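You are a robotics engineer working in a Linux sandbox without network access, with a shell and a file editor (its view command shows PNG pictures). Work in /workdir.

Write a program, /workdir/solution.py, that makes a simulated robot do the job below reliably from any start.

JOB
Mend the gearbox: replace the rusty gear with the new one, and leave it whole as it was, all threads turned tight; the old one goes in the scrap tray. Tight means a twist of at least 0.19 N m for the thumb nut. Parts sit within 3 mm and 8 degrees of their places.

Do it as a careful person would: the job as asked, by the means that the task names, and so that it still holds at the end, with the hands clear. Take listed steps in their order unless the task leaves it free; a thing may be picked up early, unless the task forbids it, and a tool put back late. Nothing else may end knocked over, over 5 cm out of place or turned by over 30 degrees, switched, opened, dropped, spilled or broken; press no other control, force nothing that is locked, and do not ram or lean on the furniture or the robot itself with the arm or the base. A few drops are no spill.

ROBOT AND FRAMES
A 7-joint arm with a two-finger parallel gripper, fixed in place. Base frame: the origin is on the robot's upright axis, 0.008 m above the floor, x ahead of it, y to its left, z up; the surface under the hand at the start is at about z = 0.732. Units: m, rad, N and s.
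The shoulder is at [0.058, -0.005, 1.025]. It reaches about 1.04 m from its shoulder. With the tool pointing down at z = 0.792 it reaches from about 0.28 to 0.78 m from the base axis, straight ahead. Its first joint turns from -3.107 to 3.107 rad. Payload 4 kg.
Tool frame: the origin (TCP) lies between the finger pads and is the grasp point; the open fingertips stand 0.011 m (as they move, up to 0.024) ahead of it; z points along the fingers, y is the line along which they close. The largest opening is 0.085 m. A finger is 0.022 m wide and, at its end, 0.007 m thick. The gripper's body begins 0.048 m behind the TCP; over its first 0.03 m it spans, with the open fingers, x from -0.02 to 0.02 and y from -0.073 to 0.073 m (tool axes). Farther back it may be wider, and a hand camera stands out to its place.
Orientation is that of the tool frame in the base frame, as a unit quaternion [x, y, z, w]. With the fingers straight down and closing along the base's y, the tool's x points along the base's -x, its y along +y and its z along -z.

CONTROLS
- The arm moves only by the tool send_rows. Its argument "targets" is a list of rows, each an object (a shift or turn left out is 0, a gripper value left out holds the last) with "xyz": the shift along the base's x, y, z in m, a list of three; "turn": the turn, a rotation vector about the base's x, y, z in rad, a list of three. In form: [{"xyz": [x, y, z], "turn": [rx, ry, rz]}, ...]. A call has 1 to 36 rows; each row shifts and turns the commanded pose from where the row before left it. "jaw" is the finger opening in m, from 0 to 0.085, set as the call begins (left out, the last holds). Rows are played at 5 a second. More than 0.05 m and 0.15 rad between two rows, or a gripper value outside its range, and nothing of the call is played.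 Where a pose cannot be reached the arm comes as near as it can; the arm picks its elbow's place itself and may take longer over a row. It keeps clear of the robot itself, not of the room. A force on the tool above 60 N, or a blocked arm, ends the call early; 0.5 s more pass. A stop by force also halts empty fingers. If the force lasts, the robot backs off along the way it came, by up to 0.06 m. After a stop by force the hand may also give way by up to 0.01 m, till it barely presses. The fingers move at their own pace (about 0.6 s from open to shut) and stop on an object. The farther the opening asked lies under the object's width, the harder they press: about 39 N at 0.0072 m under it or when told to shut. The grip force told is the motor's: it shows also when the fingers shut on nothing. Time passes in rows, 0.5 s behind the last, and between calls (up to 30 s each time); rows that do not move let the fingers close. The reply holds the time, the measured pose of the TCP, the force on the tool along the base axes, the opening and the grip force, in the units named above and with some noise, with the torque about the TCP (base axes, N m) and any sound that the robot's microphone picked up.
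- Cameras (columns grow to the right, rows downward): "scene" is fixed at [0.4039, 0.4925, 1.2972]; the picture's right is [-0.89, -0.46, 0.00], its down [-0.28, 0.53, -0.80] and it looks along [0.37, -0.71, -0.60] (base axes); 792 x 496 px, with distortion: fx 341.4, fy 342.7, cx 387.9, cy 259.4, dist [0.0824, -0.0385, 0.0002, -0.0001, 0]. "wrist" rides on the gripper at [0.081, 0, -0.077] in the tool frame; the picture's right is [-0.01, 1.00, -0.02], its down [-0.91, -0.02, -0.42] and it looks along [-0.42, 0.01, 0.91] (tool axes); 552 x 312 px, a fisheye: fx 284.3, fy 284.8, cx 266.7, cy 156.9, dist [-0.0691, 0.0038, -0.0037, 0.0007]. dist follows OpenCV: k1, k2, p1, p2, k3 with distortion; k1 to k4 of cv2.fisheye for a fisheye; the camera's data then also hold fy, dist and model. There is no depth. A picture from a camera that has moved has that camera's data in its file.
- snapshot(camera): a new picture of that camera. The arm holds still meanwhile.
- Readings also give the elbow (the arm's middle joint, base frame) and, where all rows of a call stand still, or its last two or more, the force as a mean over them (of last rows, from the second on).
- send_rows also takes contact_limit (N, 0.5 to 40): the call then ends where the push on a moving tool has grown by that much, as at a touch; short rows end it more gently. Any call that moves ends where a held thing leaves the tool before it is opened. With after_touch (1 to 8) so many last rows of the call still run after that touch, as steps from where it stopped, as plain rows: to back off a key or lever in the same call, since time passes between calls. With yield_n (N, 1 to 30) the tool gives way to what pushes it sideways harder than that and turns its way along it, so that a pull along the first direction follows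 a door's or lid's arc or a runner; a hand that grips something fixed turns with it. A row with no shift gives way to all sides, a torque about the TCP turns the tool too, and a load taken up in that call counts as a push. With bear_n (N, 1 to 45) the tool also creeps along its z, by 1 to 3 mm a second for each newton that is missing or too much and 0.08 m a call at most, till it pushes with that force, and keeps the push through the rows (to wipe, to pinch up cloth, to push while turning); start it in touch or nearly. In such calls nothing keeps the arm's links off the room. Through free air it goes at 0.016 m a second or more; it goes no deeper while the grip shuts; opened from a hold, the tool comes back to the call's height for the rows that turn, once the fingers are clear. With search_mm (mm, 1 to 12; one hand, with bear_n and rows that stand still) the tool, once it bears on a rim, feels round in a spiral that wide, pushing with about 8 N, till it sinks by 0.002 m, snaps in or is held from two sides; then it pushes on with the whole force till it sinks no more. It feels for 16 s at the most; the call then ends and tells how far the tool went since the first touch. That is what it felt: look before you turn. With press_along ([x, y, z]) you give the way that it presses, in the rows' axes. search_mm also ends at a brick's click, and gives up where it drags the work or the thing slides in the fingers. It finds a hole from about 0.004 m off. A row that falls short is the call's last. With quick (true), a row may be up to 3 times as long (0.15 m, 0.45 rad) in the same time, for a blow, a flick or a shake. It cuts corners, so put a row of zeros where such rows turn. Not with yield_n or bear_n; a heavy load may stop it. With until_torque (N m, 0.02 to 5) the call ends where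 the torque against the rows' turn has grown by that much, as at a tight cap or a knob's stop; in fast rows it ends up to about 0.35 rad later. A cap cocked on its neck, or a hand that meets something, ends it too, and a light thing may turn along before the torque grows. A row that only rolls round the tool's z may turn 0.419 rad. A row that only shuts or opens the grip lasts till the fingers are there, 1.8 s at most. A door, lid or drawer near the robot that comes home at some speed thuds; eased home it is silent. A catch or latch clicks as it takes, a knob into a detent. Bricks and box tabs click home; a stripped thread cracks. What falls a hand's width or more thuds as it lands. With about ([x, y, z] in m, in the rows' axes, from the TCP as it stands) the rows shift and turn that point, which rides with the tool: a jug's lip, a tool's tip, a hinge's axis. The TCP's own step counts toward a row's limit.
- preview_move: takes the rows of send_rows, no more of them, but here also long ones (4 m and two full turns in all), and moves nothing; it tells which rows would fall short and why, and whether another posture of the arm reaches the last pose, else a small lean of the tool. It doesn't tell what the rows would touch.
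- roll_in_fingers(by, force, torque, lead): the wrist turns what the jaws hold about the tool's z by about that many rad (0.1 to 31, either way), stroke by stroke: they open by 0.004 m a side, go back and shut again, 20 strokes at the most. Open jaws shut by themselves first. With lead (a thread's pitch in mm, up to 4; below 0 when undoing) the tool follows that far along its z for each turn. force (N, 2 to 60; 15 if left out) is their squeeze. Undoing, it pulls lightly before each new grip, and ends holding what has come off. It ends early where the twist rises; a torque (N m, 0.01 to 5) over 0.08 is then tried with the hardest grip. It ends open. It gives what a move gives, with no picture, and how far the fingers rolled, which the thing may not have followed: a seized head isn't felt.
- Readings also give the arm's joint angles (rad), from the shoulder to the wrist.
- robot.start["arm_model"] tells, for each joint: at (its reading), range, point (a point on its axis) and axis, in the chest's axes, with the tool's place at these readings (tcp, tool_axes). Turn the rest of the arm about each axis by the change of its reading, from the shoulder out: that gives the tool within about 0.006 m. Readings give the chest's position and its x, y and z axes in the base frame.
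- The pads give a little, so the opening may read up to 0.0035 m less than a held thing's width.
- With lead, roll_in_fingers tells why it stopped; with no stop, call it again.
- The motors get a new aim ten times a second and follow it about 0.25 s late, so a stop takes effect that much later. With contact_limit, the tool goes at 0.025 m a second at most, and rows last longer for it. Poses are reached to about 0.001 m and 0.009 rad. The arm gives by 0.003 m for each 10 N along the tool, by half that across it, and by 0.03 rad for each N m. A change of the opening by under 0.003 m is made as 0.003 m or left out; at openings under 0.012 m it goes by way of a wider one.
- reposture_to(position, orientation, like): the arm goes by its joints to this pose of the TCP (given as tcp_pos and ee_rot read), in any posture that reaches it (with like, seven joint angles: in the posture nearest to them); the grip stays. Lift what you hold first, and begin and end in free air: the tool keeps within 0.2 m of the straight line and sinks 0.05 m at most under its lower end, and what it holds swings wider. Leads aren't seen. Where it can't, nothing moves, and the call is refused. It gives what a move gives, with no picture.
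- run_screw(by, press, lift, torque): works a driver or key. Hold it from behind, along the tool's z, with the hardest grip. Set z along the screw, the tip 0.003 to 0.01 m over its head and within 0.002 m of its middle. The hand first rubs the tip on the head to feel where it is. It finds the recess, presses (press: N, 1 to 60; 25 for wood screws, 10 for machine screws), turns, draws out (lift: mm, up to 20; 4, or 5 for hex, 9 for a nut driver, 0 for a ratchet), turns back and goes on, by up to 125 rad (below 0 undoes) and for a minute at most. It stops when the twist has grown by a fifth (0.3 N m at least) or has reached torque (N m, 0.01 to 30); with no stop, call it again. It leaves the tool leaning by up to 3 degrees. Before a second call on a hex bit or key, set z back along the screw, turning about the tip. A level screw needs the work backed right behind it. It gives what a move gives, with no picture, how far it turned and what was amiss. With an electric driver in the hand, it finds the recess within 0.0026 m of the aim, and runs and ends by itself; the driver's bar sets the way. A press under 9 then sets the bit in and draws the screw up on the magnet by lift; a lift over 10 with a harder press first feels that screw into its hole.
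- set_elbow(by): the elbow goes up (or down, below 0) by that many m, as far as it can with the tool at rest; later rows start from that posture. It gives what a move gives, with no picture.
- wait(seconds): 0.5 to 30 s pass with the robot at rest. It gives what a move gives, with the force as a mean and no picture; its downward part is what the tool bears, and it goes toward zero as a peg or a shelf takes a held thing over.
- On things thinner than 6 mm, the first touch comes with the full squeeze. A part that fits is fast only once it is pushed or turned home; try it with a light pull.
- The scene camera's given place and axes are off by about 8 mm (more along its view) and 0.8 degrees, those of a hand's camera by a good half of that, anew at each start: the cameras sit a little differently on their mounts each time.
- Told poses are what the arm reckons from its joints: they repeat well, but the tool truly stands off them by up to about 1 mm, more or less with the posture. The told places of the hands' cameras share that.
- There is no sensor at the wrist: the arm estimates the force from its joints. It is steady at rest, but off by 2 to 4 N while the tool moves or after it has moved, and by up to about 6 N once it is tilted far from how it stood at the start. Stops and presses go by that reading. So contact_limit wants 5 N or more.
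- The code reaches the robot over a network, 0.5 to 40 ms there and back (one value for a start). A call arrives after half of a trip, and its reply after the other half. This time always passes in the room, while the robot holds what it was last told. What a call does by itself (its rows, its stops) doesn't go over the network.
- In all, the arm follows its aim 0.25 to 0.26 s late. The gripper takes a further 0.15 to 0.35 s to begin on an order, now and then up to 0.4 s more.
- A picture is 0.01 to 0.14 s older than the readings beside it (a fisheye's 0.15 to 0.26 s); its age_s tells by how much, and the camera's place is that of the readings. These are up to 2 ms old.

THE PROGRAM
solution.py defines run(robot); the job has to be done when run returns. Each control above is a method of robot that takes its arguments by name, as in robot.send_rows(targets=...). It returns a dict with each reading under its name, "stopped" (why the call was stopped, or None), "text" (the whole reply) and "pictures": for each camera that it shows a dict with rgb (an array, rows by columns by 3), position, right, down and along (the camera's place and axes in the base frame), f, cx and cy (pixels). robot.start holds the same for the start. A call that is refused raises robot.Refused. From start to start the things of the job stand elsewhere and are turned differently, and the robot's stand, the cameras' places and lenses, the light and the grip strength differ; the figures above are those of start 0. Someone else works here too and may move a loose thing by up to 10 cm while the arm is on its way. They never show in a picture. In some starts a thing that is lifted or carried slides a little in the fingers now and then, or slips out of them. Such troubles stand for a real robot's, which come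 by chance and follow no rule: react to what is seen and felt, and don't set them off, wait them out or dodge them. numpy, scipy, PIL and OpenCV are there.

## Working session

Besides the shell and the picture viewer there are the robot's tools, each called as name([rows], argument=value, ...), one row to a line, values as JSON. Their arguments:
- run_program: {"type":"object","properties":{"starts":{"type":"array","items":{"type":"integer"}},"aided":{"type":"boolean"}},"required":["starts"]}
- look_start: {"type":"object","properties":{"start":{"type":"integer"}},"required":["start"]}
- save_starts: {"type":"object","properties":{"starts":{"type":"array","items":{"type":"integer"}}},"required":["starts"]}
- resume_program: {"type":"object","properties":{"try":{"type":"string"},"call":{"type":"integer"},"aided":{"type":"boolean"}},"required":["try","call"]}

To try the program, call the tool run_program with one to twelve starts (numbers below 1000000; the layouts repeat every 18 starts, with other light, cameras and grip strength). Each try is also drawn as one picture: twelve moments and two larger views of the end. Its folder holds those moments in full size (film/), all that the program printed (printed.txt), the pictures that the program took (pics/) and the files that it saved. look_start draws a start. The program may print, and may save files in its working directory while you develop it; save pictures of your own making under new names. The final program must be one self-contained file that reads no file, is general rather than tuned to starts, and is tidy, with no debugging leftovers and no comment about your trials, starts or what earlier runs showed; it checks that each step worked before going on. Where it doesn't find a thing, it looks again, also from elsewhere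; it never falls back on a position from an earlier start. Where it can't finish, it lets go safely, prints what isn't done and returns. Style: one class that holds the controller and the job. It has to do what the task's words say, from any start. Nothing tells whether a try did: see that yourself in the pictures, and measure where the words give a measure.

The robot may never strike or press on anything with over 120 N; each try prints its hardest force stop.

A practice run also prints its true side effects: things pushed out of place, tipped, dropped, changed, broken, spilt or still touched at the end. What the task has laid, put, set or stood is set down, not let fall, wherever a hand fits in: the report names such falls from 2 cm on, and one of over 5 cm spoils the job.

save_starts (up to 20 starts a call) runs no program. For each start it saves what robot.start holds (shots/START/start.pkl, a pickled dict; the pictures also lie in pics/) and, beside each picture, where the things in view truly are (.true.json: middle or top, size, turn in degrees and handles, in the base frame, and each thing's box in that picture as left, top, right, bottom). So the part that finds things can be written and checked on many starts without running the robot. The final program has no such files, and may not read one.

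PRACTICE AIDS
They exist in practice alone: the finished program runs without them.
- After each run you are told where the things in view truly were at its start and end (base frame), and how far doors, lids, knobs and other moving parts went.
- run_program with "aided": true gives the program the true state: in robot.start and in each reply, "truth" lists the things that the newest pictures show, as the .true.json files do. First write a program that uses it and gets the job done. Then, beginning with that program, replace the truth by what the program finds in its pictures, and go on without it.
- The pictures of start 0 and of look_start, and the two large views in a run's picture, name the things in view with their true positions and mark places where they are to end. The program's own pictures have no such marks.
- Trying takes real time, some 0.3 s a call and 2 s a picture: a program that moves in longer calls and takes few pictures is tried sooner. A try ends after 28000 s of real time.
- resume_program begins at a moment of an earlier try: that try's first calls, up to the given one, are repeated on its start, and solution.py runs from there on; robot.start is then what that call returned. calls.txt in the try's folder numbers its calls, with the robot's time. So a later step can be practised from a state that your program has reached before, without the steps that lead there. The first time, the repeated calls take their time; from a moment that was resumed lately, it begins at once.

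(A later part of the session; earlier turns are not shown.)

View /workdir/pics/a.png

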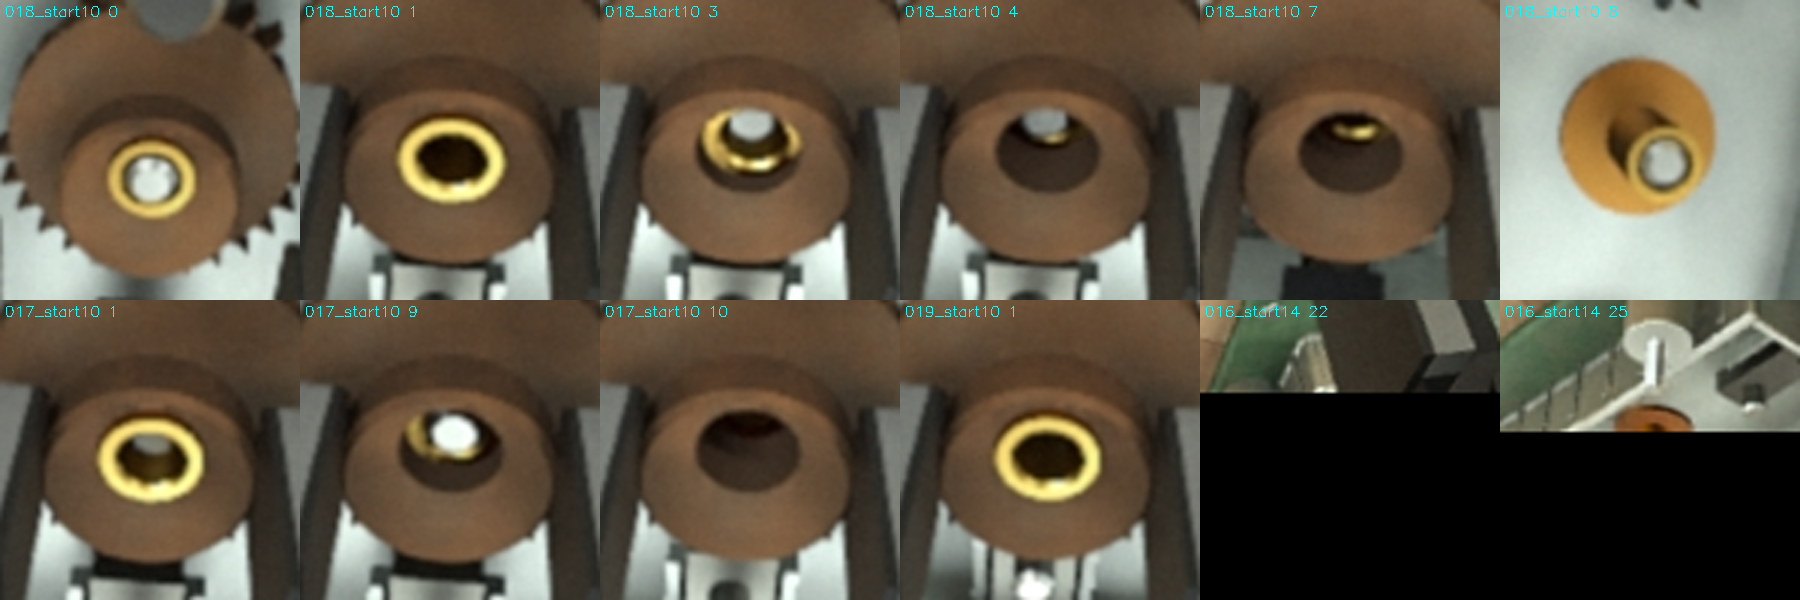

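```bash
cd /workdir && cat src/vision.py
```

```text
"""Mends the gearbox: nuts, cover and rod off, rusty gear to the scrap tray, new gear in, all back on.

Everything is found with the wrist camera, by fitting outline models of the parts to edges in its pictures.
Poses are 4 x 4 matrices. A part's frame has z up and its origin at the part's foot. The hand's frame lies at
the TCP, with z pointing back along the fingers and the camera on its -x side.
"""
import itertools
import math
from types import SimpleNamespace as Record

import cv2
import numpy as np
from scipy.spatial.transform import Rotation

MM = 0.001
UP = np.array([0.0, 0.0, 1.0])


# ---------------------------------------------------------------------------------------------------- poses

def frame(at=(0, 0, 0), yaw=0.0, lean=0.0):
    pose = np.eye(4)
    pose[:3, :3] = Rotation.from_euler('ZY', [yaw, lean]).as_matrix()
    pose[:3, 3] = at
    return pose


def nudge(step):
    """The pose for a shift and a rotation vector, given as six numbers."""
    pose = frame(step[:3])
    pose[:3, :3] = Rotation.from_rotvec(step[3:]).as_matrix()
    return pose


def offset(start, end):
    """The six numbers that nudge one pose into another."""
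    pose = np.linalg.inv(start) @ end
    return np.r_[pose[:3, 3], Rotation.from_matrix(pose[:3, :3]).as_rotvec()]


def raised(pose, by):
    return frame(by * UP) @ pose


def turned(pose, pivot, turn):
    """A pose turned about a point by a rotation vector."""
    return nudge(np.r_[pivot, turn]) @ frame(-pivot) @ pose


def placed(pose, points):
    return points @ pose[:3, :3].T + pose[:3, 3]


def yaw_of(pose):
    return math.atan2(-pose[0, 1], pose[1, 1])


def tilt_of(pose):
    return math.acos(np.clip(pose[2, 2], -1, 1))


def wrap(angle):
    return (angle + math.pi) % (2 * math.pi) - math.pi


def apart(a, b):
    """The horizontal distance between two poses."""
    return math.hypot(*(a[:2, 3] - b[:2, 3]))


# ---------------------------------------------------------------------------------------------------- models

def disc(x, y, radius, low, high, edges='t', hole=False):
    """An upright cylinder, in mm. Its edges: bottom (b), top (t), top with dark beyond (d), top from afar (f)."""
    angles = np.linspace(0, 2 * math.pi, max(16, round(3.5 * radius)), endpoint=False)
    out = np.c_[np.cos(angles), np.sin(angles)]
    return Record(rim=([x, y] + radius * out) * MM, out=out, low=low * MM, high=high * MM, edges=edges, hole=hole,
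                  covers=lambda p: np.hypot(p[..., 0] - x * MM, p[..., 1] - y * MM) < radius * MM)


def box(x0, x1, y0, y1, low, high, edges='t', hole=False):
    """An upright box, in mm."""
    corners = np.array([[x0, y0], [x1, y0], [x1, y1], [x0, y1]], float)
    rim, out = [], []
    for a, b in zip(corners, np.roll(corners, -1, axis=0)):
        length = np.linalg.norm(b - a)
        along, margin = (b - a) / length, min(4, length / 4)
        for s in np.linspace(margin, length - margin, max(2, round(length / 3.5))):
            rim.append(a + s * along)
            out.append([along[1], -along[0]])
    middle, half = corners.mean(axis=0) * MM, np.ptp(corners, axis=0) / 2 * MM
    return Record(rim=np.array(rim) * MM, out=np.array(out), low=low * MM, high=high * MM, edges=edges, hole=hole,
                  covers=lambda p: (abs(p[..., 0] - middle[0]) < half[0]) & (abs(p[..., 1] - middle[1]) < half[1]))


def teeth(count, radius, high):
    """A gear's teeth, in mm, which show as dark radial lines (l)."""
    angles = (np.arange(count) + 0.5) * 2 * math.pi / count
    radial = np.c_[np.cos(angles), np.sin(angles)]
    return Record(rim=radius * radial * MM, out=radial[:, ::-1] * [-1, 1], low=high * MM, high=high * MM, edges='l',
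                  hole=False, covers=lambda p: False)


def model(solids, base=None, lift=0.0, **facts):
    """A part made of solids (a hole cuts those listed before it), maybe standing at lift on a base part."""
    def fills(points):
        local = points - lift * UP
        filled = np.zeros(points.shape[:-1], bool)
        for s in solids:
            here = s.covers(local) & (local[..., 2] > s.low) & (local[..., 2] <= s.high)
            filled = filled & ~here if s.hole else filled | here
        return filled | base.fills(points) if base else filled

    rows = [base.outline] if base else []
    for s in solids:
        for edge in s.edges:
            each = np.ones(len(s.rim))
            rows.append(np.c_[s.rim, each * (lift + (s.low if edge == 'b' else s.high)), -s.out if s.hole else s.out,
                              0 * each, each * ord(edge), each * (s.high - s.low)])
    outline = np.vstack(rows)
    points, out, upward = outline[:, :3], outline[:, 3:6], np.where(outline[:, 6:7] == ord('b'), -UP, UP)
    bare = (fills(points - 0.2 * MM * (out + upward)) & ~fills(points + 0.6 * MM * out - 0.2 * MM * upward)
            & ~fills(points + 0.4 * MM * (upward - out)))
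    outline = outline[bare | (outline[:, 6] == ord('l'))]
    return Record(fills=fills, outline=outline, points=outline[:, :3], out=outline[:, 3:6], wall=outline[:, 7],
                  along=np.cross(UP, outline[:, 3:6]), top=outline[:, 6] != ord('b'), line=outline[:, 6] == ord('l'),
                  rough=outline[:, 6] == ord('f'), dark=outline[:, 6] == ord('d'), **{'tint': None, **facts})


def purple(lab):
    return np.clip((np.minimum(lab[..., 1], lab[..., 1] - 1.5 * lab[..., 2] - 6) - 4) / 10, 0, 1)


def red(lab):
    return np.clip((lab[..., 1] - 0.35 * abs(lab[..., 2] - 15) - 0.2 * lab[..., 0] - 8) / 10, 0, 1)


def grey(lab):
    return np.clip(1.5 - np.hypot(lab[..., 1], lab[..., 2]) / 12, 0, 1) * np.clip((60 - lab[..., 0]) / 30, 0, 1)


STUDS = ((-40, -50), (40, 50))
COVER_SOLIDS = [box(-79, 69, -40, 40, 0, 3.2, 'tb'), disc(5, 0, 16.8, 3, 16), disc(5, 0, 4.6, 16, 19),
                disc(-57, 0, 12, 3, 8.3, ''), disc(-57, 0, 7.2, -1, 8.3, hole=True),
                *[disc(x, y, 11, 0, 3.2, 'tb') for x, y in STUDS],
                *[disc(x, y, 3.5, -1, 3.2, hole=True) for x, y in STUDS]]

# grip: where the TCP goes on the part; width: what the fingers close on; opening: how far they open for it;
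# turns: the yaws to try in a search; room: the free radius that it needs on the table.
OPEN_CASE = model([box(-100, 100, -65, 65, 0, 8, 'tb'), box(-79, 69, -39.7, 39.7, 8, 42.5),
                   box(-75.2, 65.2, -36.3, 36.3, 10, 42.5, hole=True), disc(-57, 0, 5.9, 10, 58.6),
                   disc(-20, 0, 6.5, 10, 39), box(22, 108, -8, 8, 16, 27, ''),
                   *[disc(x, y, 10.5, 8, 42.3) for x, y in STUDS], *[disc(x, y, 2.5, 42, 60.7) for x, y in STUDS]])
SHUT_CASE = model(COVER_SOLIDS, OPEN_CASE, 42.5 * MM, tint=purple, face=45.7 * MM, turns=np.radians(range(0, 360, 4)))
COVER = model(COVER_SOLIDS, tint=purple, face=3.2 * MM, turns=np.radians(range(0, 360, 3)),
              grip=np.array([5, 0, 30.5]) * MM, width=33.2 * MM, opening=48 * MM, room=0.1)
NUT = model([disc(0, 0, 7, 0, 6, ''), disc(0, 0, 13, 6, 15, 'tb'), disc(0, 0, 3.2, -1, 15, 'd', hole=True)],
            turns=[0.0], grip=np.array([0, 0, 27]) * MM, width=25.4 * MM, opening=36 * MM, room=0.055)
ROD = model([disc(0, 0, 20, 0, 8, 'tb'), box(15, 42, -4.5, 4.5, 0, 8), disc(46, 0, 8.6, 0, 8, 'tb'),
             disc(0, 0, 16, -1, 8, hole=True), disc(46, 0, 4.7, -1, 8, hole=True)],
            turns=np.radians(range(0, 360, 4)), grip=np.array([0, 0, 25]) * MM, width=39.6 * MM, opening=44 * MM,
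            room=0.075)
GEAR = model([disc(0, 0, 25.5, 0, 7, 'f'), disc(0, 0, 24, 0, 8, ''), teeth(30, 25.3, 7.2), disc(6, 0, 15, 8, 17.9, 'd'),
              disc(0, 0, 6.45, -1, 17.9, 'd', hole=True)], tint=grey, face=7 * MM, turns=np.radians(range(0, 360, 15)),
             grip=np.array([6, 0, 33.5]) * MM, width=30.1 * MM, opening=38 * MM, room=0.06)
TRAY = model([box(-54.8, 54.8, -54.8, 54.8, 0, 25, 'tb'), box(-52, 52, -52, 52, 3, 25, '', hole=True)], tint=red,
             face=3 * MM, turns=np.radians(range(0, 90, 4)))


def fingertip(opening):
    """How far the fingertips stand ahead of the TCP."""
    return np.interp(opening / MM, [8, 26, 36, 56, 70, 85], [25, 24.4, 23.6, 20.5, 17, 11.5]) * MM


# ---------------------------------------------------------------------------------------------------- pictures

def make_view(picture, hand, opening):
    """A wrist picture with the told poses of the camera and the hand."""
    eye = frame(picture['position'])
    eye[:3, :3] = Rotation.from_matrix(np.array([picture[k] for k in ('right', 'down', 'along')]).T).as_matrix()
    rgb = np.asarray(picture['rgb'], np.float32) / 255
    lab = cv2.cvtColor(rgb, cv2.COLOR_RGB2Lab)
    return Record(rgb=rgb, lab=lab, eye=eye, hand=hand, opening=opening, dist=np.array(picture['dist']),
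                  focal=np.array([picture['f'], picture['fy']]), centre=np.array([picture['cx'], picture['cy']]))


def project(view, mount, points):
    """Fisheye pixels of points. The mount takes the camera's told pose to its true one."""
    eye = view.eye @ mount
    local = (points - eye[:3, 3]) @ eye[:3, :3]
    radial = np.maximum(np.hypot(local[..., 0], local[..., 1]), 1e-9)
    angle = np.arctan2(radial, local[..., 2])
    bent = np.where(angle < 1.3, angle * np.polyval([*view.dist[::-1], 1], angle ** 2), 10)
    return view.centre + view.focal * (bent / radial)[..., None] * local[..., :2]


def sample(image, pixels, how=cv2.INTER_LINEAR):
    pixels = pixels.astype(np.float32)
    return cv2.remap(image, pixels[..., 0], pixels[..., 1], how)


def clear_pixels(view, mount):
    """1 where the picture shows the room, 0 at its rim and on the fingers."""
    mask = np.zeros(view.lab.shape[:2], np.float32)
    cv2.circle(mask, tuple(view.centre.round().astype(int).tolist()), 275, 1, -1)
    mask[:3] = mask[-3:] = mask[:, :3] = mask[:, -3:] = 0
    half, tip = view.opening / 2 / MM, -fingertip(view.opening) / MM
    for side in (-1, 1):
        for depth, inner, outer, low, high in ((12, -0.5, 9, -1, 38), (12, 6, 16, 12, 45), (19, 8, 55, 40, 60)):
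            corners = itertools.product((-depth, depth), (side * (half + inner), side * (half + outer)),
                                        (tip + low, tip + high))
            pixels = project(view, mount, placed(view.hand, np.array(list(corners)) * MM))
            cv2.fillConvexPoly(mask, cv2.convexHull(pixels.round().astype(np.int32)), 0)
    return mask


def grain(lab, blur):
    """Edge direction at each pixel, as a vector of twice its angle that is shorter for faint edges."""
    lab = lab * np.float32([1, 1.5, 1.5])
    gx, gy = cv2.Sobel(lab, -1, 1, 0, scale=1 / 8), cv2.Sobel(lab, -1, 0, 1, scale=1 / 8)
    xx, yy, xy = (gx * gx).sum(-1), (gy * gy).sum(-1), (gx * gy).sum(-1)
    return cv2.GaussianBlur(np.dstack([xx - yy, 2 * xy]) / (xx + yy + 6)[..., None], (0, 0), blur)


def doubled(direction):
    x, y = direction[..., 0], direction[..., 1]
    return np.stack([x * x - y * y, 2 * x * y], -1) / (x * x + y * y + 1e-30)[..., None]


def level_grid(centre, span, cell):
    steps = np.arange(-round(span / cell), round(span / cell) + 1) * cell
    return np.dstack([*np.meshgrid(steps, steps), np.zeros((len(steps),) * 2)]) + centre


def sweep(part, views, mount, centre, span, cell, turns=None, count=1):
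    """The likeliest poses of an upright part with its foot on a level square about the centre."""
    size = np.linalg.norm(part.points[:, :2], axis=1).max() + 0.015
    grid, window = level_grid(centre, span + size, cell), level_grid(np.zeros(3), size, cell)
    middle, masks = len(window) // 2, [clear_pixels(view, mount) for view in views]

    def from_above(height, measure):
        total, weights = 0, 1e-9
        for view, mask in zip(views, masks):
            pixels = project(view, mount, grid + height * UP)
            ray = view.eye[:3, 3] - grid
            weight = cv2.erode(sample(mask, pixels), np.ones((3, 3))) * (ray[..., 2] / (ray ** 2).sum(-1)) ** 4
            total = total + weight[..., None] * measure(sample(view.lab, pixels))
            weights = weights + weight[..., None]
        return (total / weights).astype(np.float32)

    heights = np.where(part.top & ~part.line, (part.points[:, 2] / 0.003).round(), -1)
    levels = [heights == h for h in np.unique(heights) if h >= 0]
    fields = [from_above(part.points[level, 2].mean(), lambda lab: grain(lab, 0.6)) for level in levels]
    tint = from_above(part.face, lambda lab: part.tint(lab)[..., None])[..., 0] if part.tint else None
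    best, best_yaw = np.full(grid.shape[:2], -1.0), np.zeros(grid.shape[:2])
    for yaw in part.turns if turns is None else turns:
        score, turn = 0, frame(yaw=yaw)
        for level, field in zip(levels, fields):
            kernel = np.zeros((*window.shape[:2], 2), np.float32)
            x, y = (placed(turn, part.points[level])[:, :2] / cell).round().astype(int).T + middle
            np.add.at(kernel, (y, x), doubled(placed(turn, part.out[level])) / (heights >= 0).sum())
            score = score + sum(cv2.filter2D(field[..., k], -1, kernel[..., k]) for k in (0, 1))
        if part.tint:
            face = part.fills(placed(turn.T, window) + (part.face - 0.2 * MM) * UP).astype(np.float32)
            fringe = cv2.dilate(face, np.ones((3, 3)), iterations=round(0.012 / cell)) - face
            score = score + 0.5 * cv2.filter2D(tint, -1, face / face.sum() - fringe / fringe.sum())
        best_yaw[score > best] = yaw
        best = np.maximum(best, score)
    best[abs(grid - centre).max(-1) > span] = -1
    found = []
    while len(found) < count and best.max() > 0:
        peak = np.unravel_index(best.argmax(), best.shape)
        found.append(frame(grid[peak], best_yaw[peak]))
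        best[np.linalg.norm(grid - grid[peak], axis=-1) < 0.015] = -1
    return found


def visible(part, view, mount, pose, others):
    """Which points of a part's outline a picture shows as edges of their own."""
    points, eye = placed(pose, part.points), (view.eye @ mount)[:3, 3]
    out, distance = part.out @ pose[:3, :3].T, np.linalg.norm(eye - points, axis=1)
    rays = (eye - points) / distance[:, None]
    wall = (out * rays).sum(1) * part.wall / distance * view.focal[0]
    shown = np.where(part.top, (wall < 0.3) | (wall > 4) | part.dark, wall > 0.3) & ~part.rough
    shown &= sample(clear_pixels(view, mount), project(view, mount, points)[None])[0] > 0.99
    steps = np.r_[0.8, np.arange(2, 12, 1.5), np.arange(12, 100, 2.5)][:, None] * MM
    sight = (points + 0.3 * MM * (out + pose[:3, 2]))[:, None] + rays[:, None] * steps
    for body, where in [(part, pose), *others]:
        shown &= ~body.fills(placed(np.linalg.inv(where), sight)).any(1)
    return shown


def image_normals(part, view, mount, pose, shown):
    pixels = project(view, mount, placed(pose, part.points[shown]))
    along = project(view, mount, placed(pose, part.points[shown] + 0.1 * MM * part.along[shown])) - pixels
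    along /= np.linalg.norm(along, axis=-1, keepdims=True) + 1e-12
    return pixels, along[:, ::-1] * [-1, 1]


def match(part, view, mount, pose, shown, reach):
    """Finds, within reach pixels across each shown outline point, the edge that belongs to it."""
    pixels, normals = image_normals(part, view, mount, pose, shown)
    across = np.arange(-reach - 2.5, reach + 2.6, 0.5)
    line = pixels[:, None] + across[:, None] * normals[:, None]
    profile = sum(sample(view.lab, line + k * normals[:, None, ::-1] * [1, -1], cv2.INTER_CUBIC) for k in (-1, 0, 1))
    change = (profile[:, 6:-2] - profile[:, 2:-6]) * [1, 1.5, 1.5] / 6
    slope = np.linalg.norm(change, axis=-1) * ~(part.dark[shown, None] & (change[..., 0] > 0))
    trough = np.maximum(profile[:, 8:, 0] + profile[:, :-8, 0] - 2 * profile[:, 4:-4, 0], 0) / 8
    signal = np.where(part.line[shown, None], trough, slope)
    before, here, after, across = signal[:, :-2], signal[:, 1:-1], signal[:, 2:], across[5:-5]
    merit = ((here >= before) & (here > after)) * np.minimum(here, 8 + 0.2 * here) * np.exp(-0.5 * (across / reach) ** 2)
    pick = np.arange(len(pixels)), merit.argmax(1)
    curve = np.minimum(before[pick] - 2 * here[pick] + after[pick], -1e-6)
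    strength = np.where(merit[pick] > 0, here[pick], 0)
    miss = np.where(strength > 0, across[pick[1]] + 0.25 * (before[pick] - after[pick]) / curve, 0)
    return Record(view=view, points=part.points[shown], pixels=pixels + miss[:, None] * normals, normals=normals,
                  weights=np.clip(strength / 6, 0, 1) / np.hypot(1, 4 * miss / reach),
                  hits=(strength > 2) & (abs(miss) < 1))


def solve(matches, anchor, spread, pose, mount, mount_spread=None):
    """One least-squares step for a pose, known to the spread about the anchor, and maybe for the mount."""
    def unpack(x):
        return anchor @ nudge(x[:6]), mount if mount_spread is None else nudge(x[6:])

    def misses(x):
        where, camera = unpack(x)
        return np.concatenate([((project(m.view, camera, placed(where, m.points)) - m.pixels) * m.normals).sum(1)
                               * m.weights for m in matches] + [x / spreads])

    x, spreads = offset(anchor, pose), np.array(spread, float)
    if mount_spread is not None:
        x, spreads = np.r_[x, offset(np.eye(4), mount)], np.r_[spreads, mount_spread]
    now = misses(x)
    slopes = np.array([misses(x + 1e-6 * unit) - now for unit in np.eye(len(x))]).T / 1e-6
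    return unpack(x - np.linalg.lstsq(slopes, now, rcond=None)[0])


def fit(part, views, mount, anchor, spread, others=(), reaches=(6, 5, 4, 3, 3, 3, 2, 2), mount_spread=None):
    """Refines a pose on the pictures' edges. Its quality is the share of the outline that lies on edges."""
    pose, hits = anchor, np.zeros(0)
    for k, reach in enumerate(reaches):
        if k % 3 == 0:
            shown = [visible(part, view, mount, pose, others) & ~(part.line & (reach > 3)) for view in views]
        matches = [match(part, view, mount, pose, s, reach) for view, s in zip(views, shown) if s.any()]
        if not matches:
            break
        pose, mount = solve(matches, anchor, spread, pose, mount, mount_spread)
        hits = np.concatenate([m.hits for m in matches])
    return Record(pose=pose, mount=mount, quality=hits.sum() / max(len(hits), 30))


def likeliest(part, views, mount, poses, count=1):
    """Those of many poses whose outlines agree best with the pictures' edges."""
    poses, score = np.array(poses), 0
    points, ahead = (np.einsum('nij,kj->nki', poses[:, :3, :3], p) + poses[:, None, :3, 3]
                     for p in (part.points[part.top], (part.points + 0.1 * MM * part.along)[part.top]))
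    for view in views:
        field = grain(view.lab, 1.2) * clear_pixels(view, mount)[..., None]
        pixels = project(view, mount, points)
        score = score - (sample(field, pixels) * doubled(project(view, mount, ahead) - pixels)).sum((1, 2))
    return poses[np.argsort(-score)[:count]]


def spread(level, height, tilt, yaw):
    """How well a pose is known beforehand, from mm and degrees."""
    return np.r_[np.array([level, level, height]) * MM, np.radians([tilt, tilt, yaw])]


def resting(part, views, mount, guess, others, height):
    """The pose of a loose part near a guess whose height is known to so many mm: upright, unless it clearly leans."""
    upright = frame(guess[:3, 3], yaw_of(guess))
    flat = max((fit(part, views, mount, upright @ frame(yaw=turn), spread(3, height, 0.05, 10), others)
                for turn in (0, -0.2, 0.2)), key=lambda f: f.quality)
    if not 0.3 < flat.quality < 0.9:
        return flat
    top = placed(flat.pose, part.points[:, 2].max() * UP)
    leans = [turned(flat.pose, top, 0.17 * np.array([math.cos(a), math.sin(a), 0])) for a in np.arange(6) * math.pi / 3]
    leaning = max((fit(part, views, mount, pose, spread(3, 4, 5, 10), others) for pose in leans), key=lambda f: f.quality)
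    return leaning if leaning.quality > flat.quality + 0.08 and tilt_of(leaning.pose) > 0.08 else flat


MOUNT_SPREAD = np.r_[[4 * MM] * 3, [0.005] * 3]


def calibrate(views, guess):
    """The shut case's pose and the camera's mount, from pictures taken all round the hand's axis."""
    def settle(view, about, heights, flips):
        turns = [yaw_of(about) + flip + math.radians(d) for flip in flips for d in range(-6, 7, 2)]
        fits = [fit(SHUT_CASE, [view], np.eye(4), start, spread(10, 10, 1, 5)) for height in heights
                for start in sweep(SHUT_CASE, [view], np.eye(4), about[:3, 3] + height * UP, 0.04, 0.002, turns)]
        return max(fits, key=lambda f: f.quality, default=Record(pose=about, quality=0))

    first = settle(views[0], guess, np.arange(-0.032, 0.033, 0.008), (0, math.pi))
    alone = [settle(view, first.pose, (-0.003, 0.003), (0,)) for view in views]
    best = max(alone, key=lambda f: f.quality)
    pose = anchor = frame(best.pose[:3, 3], yaw_of(best.pose))
    mount, loose = np.eye(4), spread(20, 10, 0.01, 10)
    matches = [match(SHUT_CASE, view, mount, f.pose, visible(SHUT_CASE, view, mount, f.pose, ()), 2)
               for view, f in zip(views, alone) if f.quality > 0.8 * best.quality > 0]
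    for _ in range(3 if matches else 0):
        pose, mount = solve(matches, anchor, loose, pose, mount, MOUNT_SPREAD)
    return fit(SHUT_CASE, views, mount, pose, loose, mount_spread=MOUNT_SPREAD)


def bare_table(views, mount, centre, span, cell):
    """A level grid about the case, and where on it the pictures show the table's own colour, unbroken."""
    grid = level_grid(centre, span, cell)
    ring = abs(np.linalg.norm(grid - centre, axis=-1) - 0.17) < 0.05
    total, weights = 0, 1e-9
    for view in views:
        pixels = project(view, mount, grid)
        seen = cv2.erode(sample(clear_pixels(view, mount), pixels), np.ones((3, 3))) > 0.99
        if (seen & ring).sum() < 0.15 * ring.sum():
            continue
        colour = np.log(sample(cv2.GaussianBlur(view.rgb, (0, 0), 2), pixels) + 0.03)
        light = colour.mean(-1, keepdims=True)
        colour = np.dstack([(colour - light) / 0.13, light / 0.6])
        odd = np.linalg.norm(colour - np.median(colour[seen & ring], axis=0), axis=-1)
        odd += np.hypot(*np.gradient(light[..., 0])) / 0.15
        ray = view.eye[:3, 3] - grid
        weight = seen * (ray[..., 2] / (ray ** 2).sum(-1)) ** 4
        total, weights = total + weight * np.minimum(odd, 3), weights + weight
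    bare = ((total / weights < 1.3) & (weights > 1e-6)).astype(np.uint8)
    labels = cv2.connectedComponents(cv2.morphologyEx(bare, cv2.MORPH_OPEN, np.ones((3, 3))), connectivity=4)[1]
    return grid, np.isin(labels, np.nonzero(np.bincount(labels[ring]) > 0.1 * ring.sum())[0]) & (labels > 0)
```

```bash
cd /workdir && sed -n 1,330p src/job.py
```

```text
# ---------------------------------------------------------------------------------------------------- the arm

SHOULDER = np.array([0.06, 0.0, 1.025])
WRIST = 0.31            # from the TCP back to the wrist joint
FULL_STRETCH = 0.731    # from the shoulder to the wrist joint, at most
EASY_STRETCH = 0.712
HAND_TO_TOOL = np.diag([-1.0, 1.0, -1.0])


def stretch(hand):
    return np.linalg.norm(hand[:3, 3] + WRIST * hand[:3, 2] - SHOULDER)


def bearing(point):
    return math.atan2(point[1] - SHOULDER[1], point[0] - SHOULDER[0])


def roll_of(hand):
    """About where the arm's last joint stands for a pose of the hand."""
    return wrap(yaw_of(hand) - math.pi - bearing(hand[:3, 3]))


def hand_at(point, roll=0.0, lean=0.0):
    return frame(point, bearing(point) + math.pi + roll, lean)


def leaned_out(hand, pivot, limit=EASY_STRETCH):
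    """The pose, with the fingers pointing away from the robot as far as the arm's length asks for."""
    axis = np.array([math.sin(bearing(pivot)), -math.cos(bearing(pivot)), 0])
    for lean in np.arange(0, 0.8, 0.02):
        pose = turned(hand, pivot, lean * axis)
        if stretch(pose) <= limit:
            break
    return pose


def drawn_in(hand, limit=FULL_STRETCH):
    """The pose, shifted towards the robot as far as the arm's length asks for."""
    wrist = hand[:3, 3] + WRIST * hand[:3, 2] - SHOULDER
    spare = math.sqrt(max(limit ** 2 - wrist[2] ** 2, 0)) / math.hypot(*wrist[:2])
    return frame([*(wrist[:2] * min(spare - 1, 0)), 0]) @ hand


def way(start, goal, step=0.04, ease=True):
    """Poses from start to goal, one for each row, that keep the last joint off its ends."""
    yaw = roll_of(goal) + bearing(goal[:3, 3]) - roll_of(start) - bearing(start[:3, 3])
    leans = [Rotation.from_matrix((frame(yaw=-yaw_of(p)) @ p)[:3, :3]) for p in (start, goal)]
    lean, shift = (leans[1] * leans[0].inv()).as_rotvec(), goal[:3, 3] - start[:3, 3]
    rows = max(np.linalg.norm(shift) / step, (abs(yaw) + np.linalg.norm(lean)) / 0.14)
    if rows < 1e-4:
        return []
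    paces = np.ones(math.ceil(rows))
    if ease:
        paces = np.r_[0.3, 0.7, np.ones(max(0, math.ceil(rows - 2))), 0.7, 0.3]
    poses = []
    for share in np.cumsum(paces) / paces.sum():
        pose = frame(start[:3, 3] + share * shift, yaw_of(start) + share * yaw)
        pose[:3, :3] = pose[:3, :3] @ (Rotation.from_rotvec(share * lean) * leans[0]).as_matrix()
        poses.append(pose)
    return poses


def spin(start, angle):
    """Poses that only roll the hand, anticlockwise from above."""
    rows = math.ceil(abs(angle) / 0.39)
    return [start @ frame(yaw=angle * (k + 1) / rows) for k in range(rows)]


# ---------------------------------------------------------------------------------------------------- the job

NUTS = ('first nut', 'second nut')
THINGS = {NUTS[0]: NUT, NUTS[1]: NUT, 'cover': COVER, 'rod': ROD, 'old gear': GEAR, 'new gear': GEAR, 'tray': TRAY}
# Where the parts sit in the case, and how far above that they are clear of their pins.
SEATS = {name: frame(np.array(at) * MM) for name, at in {
    NUTS[0]: (*STUDS[0], 45.8), NUTS[1]: (*STUDS[1], 45.8), 'cover': (0, 0, 42.5), 'rod': (-14, 0, 27),
    'old gear': (-20, 0, 19), 'new gear': (-20, 0, 19)}.items()}
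ENTRY = {NUTS[0]: 0.019, NUTS[1]: 0.019, 'cover': 0.023, 'rod': 0.017, 'new gear': 0.026}
NOMINAL_TABLE = 0.735
CLEARANCE = 0.072       # above the table, over everything on the case
PITCH = 1 * MM
THREAD = 6.5 * MM       # how far a nut runs on its thread
STROKE = 4.6            # rad that one grip turns a nut
TIGHTEN = 0.3           # N m


class GearboxMender:
    def __init__(self, robot):
        self.robot = robot
        self.reading = robot.start
        self.aim = self.hand
        self.mount = np.eye(4)
        self.case = None
        self.table = NOMINAL_TABLE
        self.at = {}                # where each loose thing was last seen
        self.fitted = {*NUTS, 'cover', 'rod', 'old gear'}
        self.held, self.in_hand = None, None
        self.grid, self.bare = None, None

    # ------------------------------------------------------------------------------------------ moving

    @property
    def hand(self):
        pose = frame(self.reading['tcp_pos'])
        pose[:3, :3] = Rotation.from_quat(self.reading['ee_rot']).as_matrix() @ HAND_TO_TOOL
        return pose

    @property
    def width(self):
        return self.reading['grip_width']

    def note(self, reading):
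        """Keeps a reply, and notices when the held part is gone."""
        self.reading = reading
        if self.held and (self.width < 0.006 or 'left the tool' in (reading['stopped'] or '')):
            name, self.held = self.held, None
            self.at[name] = frame([*(self.hand @ self.in_hand)[:2, 3], self.table])
            self.aim = self.hand
            raise InterruptedError(f'the {name} slipped out of the fingers')

    def play(self, poses, **options):
        """Sends the hand through the poses. Returns why it stopped early, or None."""
        for first in range(0, len(poses), 36):
            rows = []
            for pose in poses[first:first + 36]:
                turn = Rotation.from_matrix(pose[:3, :3] @ self.aim[:3, :3].T).as_rotvec()
                rows.append({'xyz': (pose[:3, 3] - self.aim[:3, 3]).round(7).tolist(), 'turn': turn.round(7).tolist()})
                self.aim = pose
            self.note(self.robot.send_rows(targets=rows, **options))
            stopped = self.reading['stopped']
            if stopped and "row's line" in stopped:
                self.aim = raised(self.aim, self.hand[2, 3] - self.aim[2, 3])
            elif stopped and 'hold nothing' not in stopped or 'bear_n' in options:
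                self.aim = self.hand
            if stopped:
                return stopped
        return None

    def move(self, *goals, step=0.04, **options):
        """Through free air, by way of the goals."""
        poses = [self.aim]
        for goal in goals:
            poses += way(poses[-1], goal, step)
        self.play(poses[1:] + poses[-1:], **options)
        drift = offset(self.aim, self.hand)
        far_off = np.linalg.norm(drift[:3]) > 1.5 * MM or np.linalg.norm(drift[3:]) > 0.02
        self.aim = self.aim @ nudge(drift * (1 if far_off else 0.2))

    def travel(self, goal, **options):
        """Up, over everything on the table, and down to the goal."""
        below = self.hand[2, 3] - placed(self.hand @ self.in_hand, THINGS[self.held].points)[:, 2].min() \
            if self.held else 0.03
        safe = self.table + CLEARANCE + (max(below, THINGS[self.held].grip[2]) if self.held else below)
        over = [drawn_in(raised(p, safe - p[2, 3])) for p in (self.aim, goal) if p[2, 3] < safe - MM]
        self.move(*over, goal, step=0.03 if self.held else 0.045, **options)

    def lower(self, goal, beyond=0.0):
        """Straight down to the goal and a little beyond, ending at a touch. Returns the height left to go."""
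        slow = raised(goal, min(0.008, max(0.0, self.aim[2, 3] - goal[2, 3])))
        self.play(way(self.aim, slow, 0.004, False) + way(slow, raised(goal, -beyond), 0.0015, False) or [goal],
                  contact_limit=6)
        return self.hand[2, 3] - goal[2, 3]

    def straighten_elbow(self):
        if abs(self.reading['joint angles'][2]) > 0.5:
            self.note(self.robot.set_elbow(by=0.2))
            self.aim = self.hand

    def unfold(self):
        """Into the posture from which the hand can roll freely both ways."""
        pose = hand_at(SHOULDER + [0.5, 0, 0.035])
        quaternion = Rotation.from_matrix(pose[:3, :3] @ HAND_TO_TOOL).as_quat()
        self.note(self.robot.reposture_to(position=pose[:3, 3].tolist(), orientation=quaternion.tolist(),
                                          like=[0, 0.7, 0, 1.6, 0, 0.8, 0]))
        self.aim = self.hand

    # ------------------------------------------------------------------------------------------ seeing

    def look(self):
        return make_view(self.robot.snapshot(camera='wrist')['pictures']['wrist'], self.hand, self.width)

    def look_at(self, point, height, roll=0.0):
        pose = raised(hand_at(point, roll), height)
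        if stretch(pose) > EASY_STRETCH:
            pose = leaned_out(raised(hand_at(point), height), point)
        self.travel(drawn_in(pose), **({} if self.held else {'jaw': 0.085}))
        return self.look()

    def bodies(self, but=None):
        """The things that can hide others, with their poses."""
        poses = {**self.at, **{name: self.case @ SEATS[name] for name in self.fitted}}
        if self.held:
            poses[self.held] = self.hand @ self.in_hand
        return [(THINGS[name], pose) for name, pose in poses.items() if name != but] + \
            ([] if but == 'case' else [(OPEN_CASE, self.case)])

    def case_in(self, view):
        """The case's pose as this picture has it, which shares the arm's small errors at this posture."""
        shut = 'cover' in self.fitted
        others = [body for body in self.bodies('case') if not (shut and body[0] is COVER)]
        found = fit(SHUT_CASE if shut else OPEN_CASE, [view], self.mount, self.case, spread(1.5, 0.7, 0.03, 0.4), others)
        return found.pose if found.quality > 0.5 else self.case

    def survey(self, bearings, distance):
        views, leans = [], [0.05, 0.65]
        for angle in bearings:
            for lean in leans:
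                point = SHOULDER + [distance * math.cos(angle), distance * math.sin(angle), 0.035]
                self.move(hand_at(point, lean=lean), step=0.045, jaw=0.085)
                views.append(self.look())
            leans.reverse()
        return views

    def find_case(self, views):
        """Finds the case, and on it the camera's mount and the table's height."""
        for guess in sweep(SHUT_CASE, views, self.mount, np.array([0.55, 0.1, NOMINAL_TABLE]), 0.5, 0.004, count=2):
            over = drawn_in(raised(guess, 0.19), EASY_STRETCH)[:3, 3]
            close = []
            for roll in (-0.7, -2.2, 0.8, 2.3):
                self.move(hand_at(over, roll), step=0.045)
                close.append(self.look())
            found = calibrate(close, guess)
            if found.quality < 0.6:
                continue
            flat = placed(found.pose, np.array([46 * MM, -6 * MM, SHUT_CASE.face + fingertip(0)]))
            above = frame(flat, yaw_of(found.pose) + self.side(found.pose))
            self.move(drawn_in(raised(above, 0.06)), raised(above, 0.025), jaw=0.008)
            error = self.feel_down(above, 0.02)
            self.move(raised(above, error + 0.03))
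            if abs(error) > 0.018:
                continue
            mount = np.linalg.inv(close[0].eye) @ raised(close[0].eye @ found.mount, error)
            found = fit(SHUT_CASE, close, mount, raised(found.pose, error), spread(5, 0.01, 0.01, 2),
                        mount_spread=MOUNT_SPREAD)
            self.case, self.mount, self.table = found.pose, found.mount, found.pose[2, 3]
            return True
        return False

    def feel_down(self, goal, beyond):
        """Slowly down till the hand touches something. Returns how far above the goal that was."""
        self.play(way(self.aim, raised(goal, -beyond), 0.002, False), contact_limit=6)
        return self.hand[2, 3] - goal[2, 3]

    def find_everything(self):
        self.unfold()
        views = []
        for bearings, distance in (((-0.3, 0.2, 0.7), 0.5), ((1.0, 0.45, -0.05, -0.6), 0.42)):
            views += self.survey(bearings, distance)
            if self.case is None and not self.find_case(views):
                continue
            self.grid, self.bare = bare_table(views, self.mount, self.case[:3, 3], 0.45, 0.005)
            for name, foot, cell in (('tray', 0, 0.004), ('new gear', 0.006, 0.0025)):
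                centre = self.case[:3, 3] + foot * UP
                for guess in [] if name in self.at else sweep(THINGS[name], views, self.mount, centre, 0.5, cell, count=3):
                    if stretch(hand_at(guess[:3, 3], lean=0.6)) < FULL_STRETCH and apart(guess, self.case) > 0.08:
                        self.at[name] = guess
                        if self.sight(name, self.look_at(guess[:3, 3], 0.15)):
                            break
                        del self.at[name]
            if 'tray' in self.at and 'new gear' in self.at:
                return
            self.travel(hand_at(SHOULDER + [0.45, 0, 0.035]))
        raise RuntimeError('the gearbox, the new gear or the scrap tray is not to be seen')

    def sight(self, name, view):
        """Looks for a loose thing in a picture, first where it was last seen. Notes its pose if it is there."""
        part, last, others = THINGS[name], self.at[name], self.bodies(name)
        height = 4 if name == 'new gear' else 0.7
        best = resting(part, [view], self.mount, last, others, height)
        if best.quality < 0.8:
            cell = 0.002 if part in (TRAY, COVER) else 0.001
            for guess in sweep(part, [view], self.mount, last[:3, 3], 0.13, cell, count=4):
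                if all(apart(guess, pose) > 0.02 for _, pose in others):
                    best = max(best, resting(part, [view], self.mount, guess, others, height), key=lambda f: f.quality)
        if best.quality > 0.65:
            self.at[name] = best.pose
        return best.quality > 0.65

    def locate(self, name, roll=0.0):
        """Looks for a loose thing from above, and further round if it has gone. Returns the picture with it."""
        last = self.at[name]
        for x, y in ((0, 0), (-0.1, 0), (0, 0.12), (0.08, 0), (0, -0.12), (-0.1, -0.2), (-0.1, 0.2)):
            self.at[name] = frame((x, y, 0)) @ last
            view = self.look_at(self.at[name][:3, 3], 0.15, roll)
            if self.sight(name, view):
                return view
            roll = 0.0
        self.at[name] = last
        raise RuntimeError(f'the {name} is not to be seen')

    def see_held(self, view):
        """Measures how the held part lies between the fingers."""
        part, expected, others = THINGS[self.held], view.hand @ self.in_hand, self.bodies(self.held)
        best = fit(part, [view], self.mount, expected, spread(1.5, 0.3, 0.3, 3), others)
        pinch = placed(view.hand, np.array([0, 0, -0.019]))
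        slides = [frame(view.hand[:3, :3] @ [x, 0, z]) @ turned(expected, pinch, lean * view.hand[:3, 1])
                  for x in np.arange(-8, 9, 1.0) * MM for z in np.arange(-8, 4, 1.5) * MM
                  for lean in np.radians(np.arange(-40, 41, 4))]
        slid = fit(part, [view], self.mount, likeliest(part, [view], self.mount, slides)[0], spread(2, 2, 3, 3), others)
        if slid.quality > best.quality + 0.12:
            best = slid
        if best.quality > 0.4:
            self.in_hand = np.linalg.inv(view.hand) @ best.pose
        return best.quality > 0.4

    # ------------------------------------------------------------------------------------------ handling

    @staticmethod
    def side(pose):
        """Which way round the hand goes on a part that has to be gripped across its y."""
        return 0.0 if abs(roll_of(frame(pose[:3, 3], yaw_of(pose)))) < 2.7 else math.pi

    def grip_on(self, name, pose, roll=0.0):
        """The hand's pose for gripping a part: as its seat needs it if the arm can do that, else as it can."""
        part = THINGS[name]
        straight = pose @ frame(part.grip, bearing(placed(pose, part.grip)) + math.pi - yaw_of(pose))
        square = straight @ frame(yaw=roll) if part is NUT else pose @ frame(part.grip, self.side(self.case))
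        if name in self.fitted or stretch(square) < EASY_STRETCH and abs(roll_of(square)) < 2.8:
            return square
        if part is ROD:
            return square if abs(roll_of(square)) < 2.8 else square @ frame(yaw=math.pi)
        hand = leaned_out(straight, placed(pose, part.grip - fingertip(part.width) * UP))
        dip = math.sin(offset(straight, hand)[4])
        return hand @ frame((-0.016 * dip, 0, (0.011 - 0.016 * dip) * dip))

    def reach_for(self, name, roll=0.0):
        """Brings the open fingers round a part. Returns its pose, or None if that failed."""
        part, views = THINGS[name], []
        if name in self.fitted:
```

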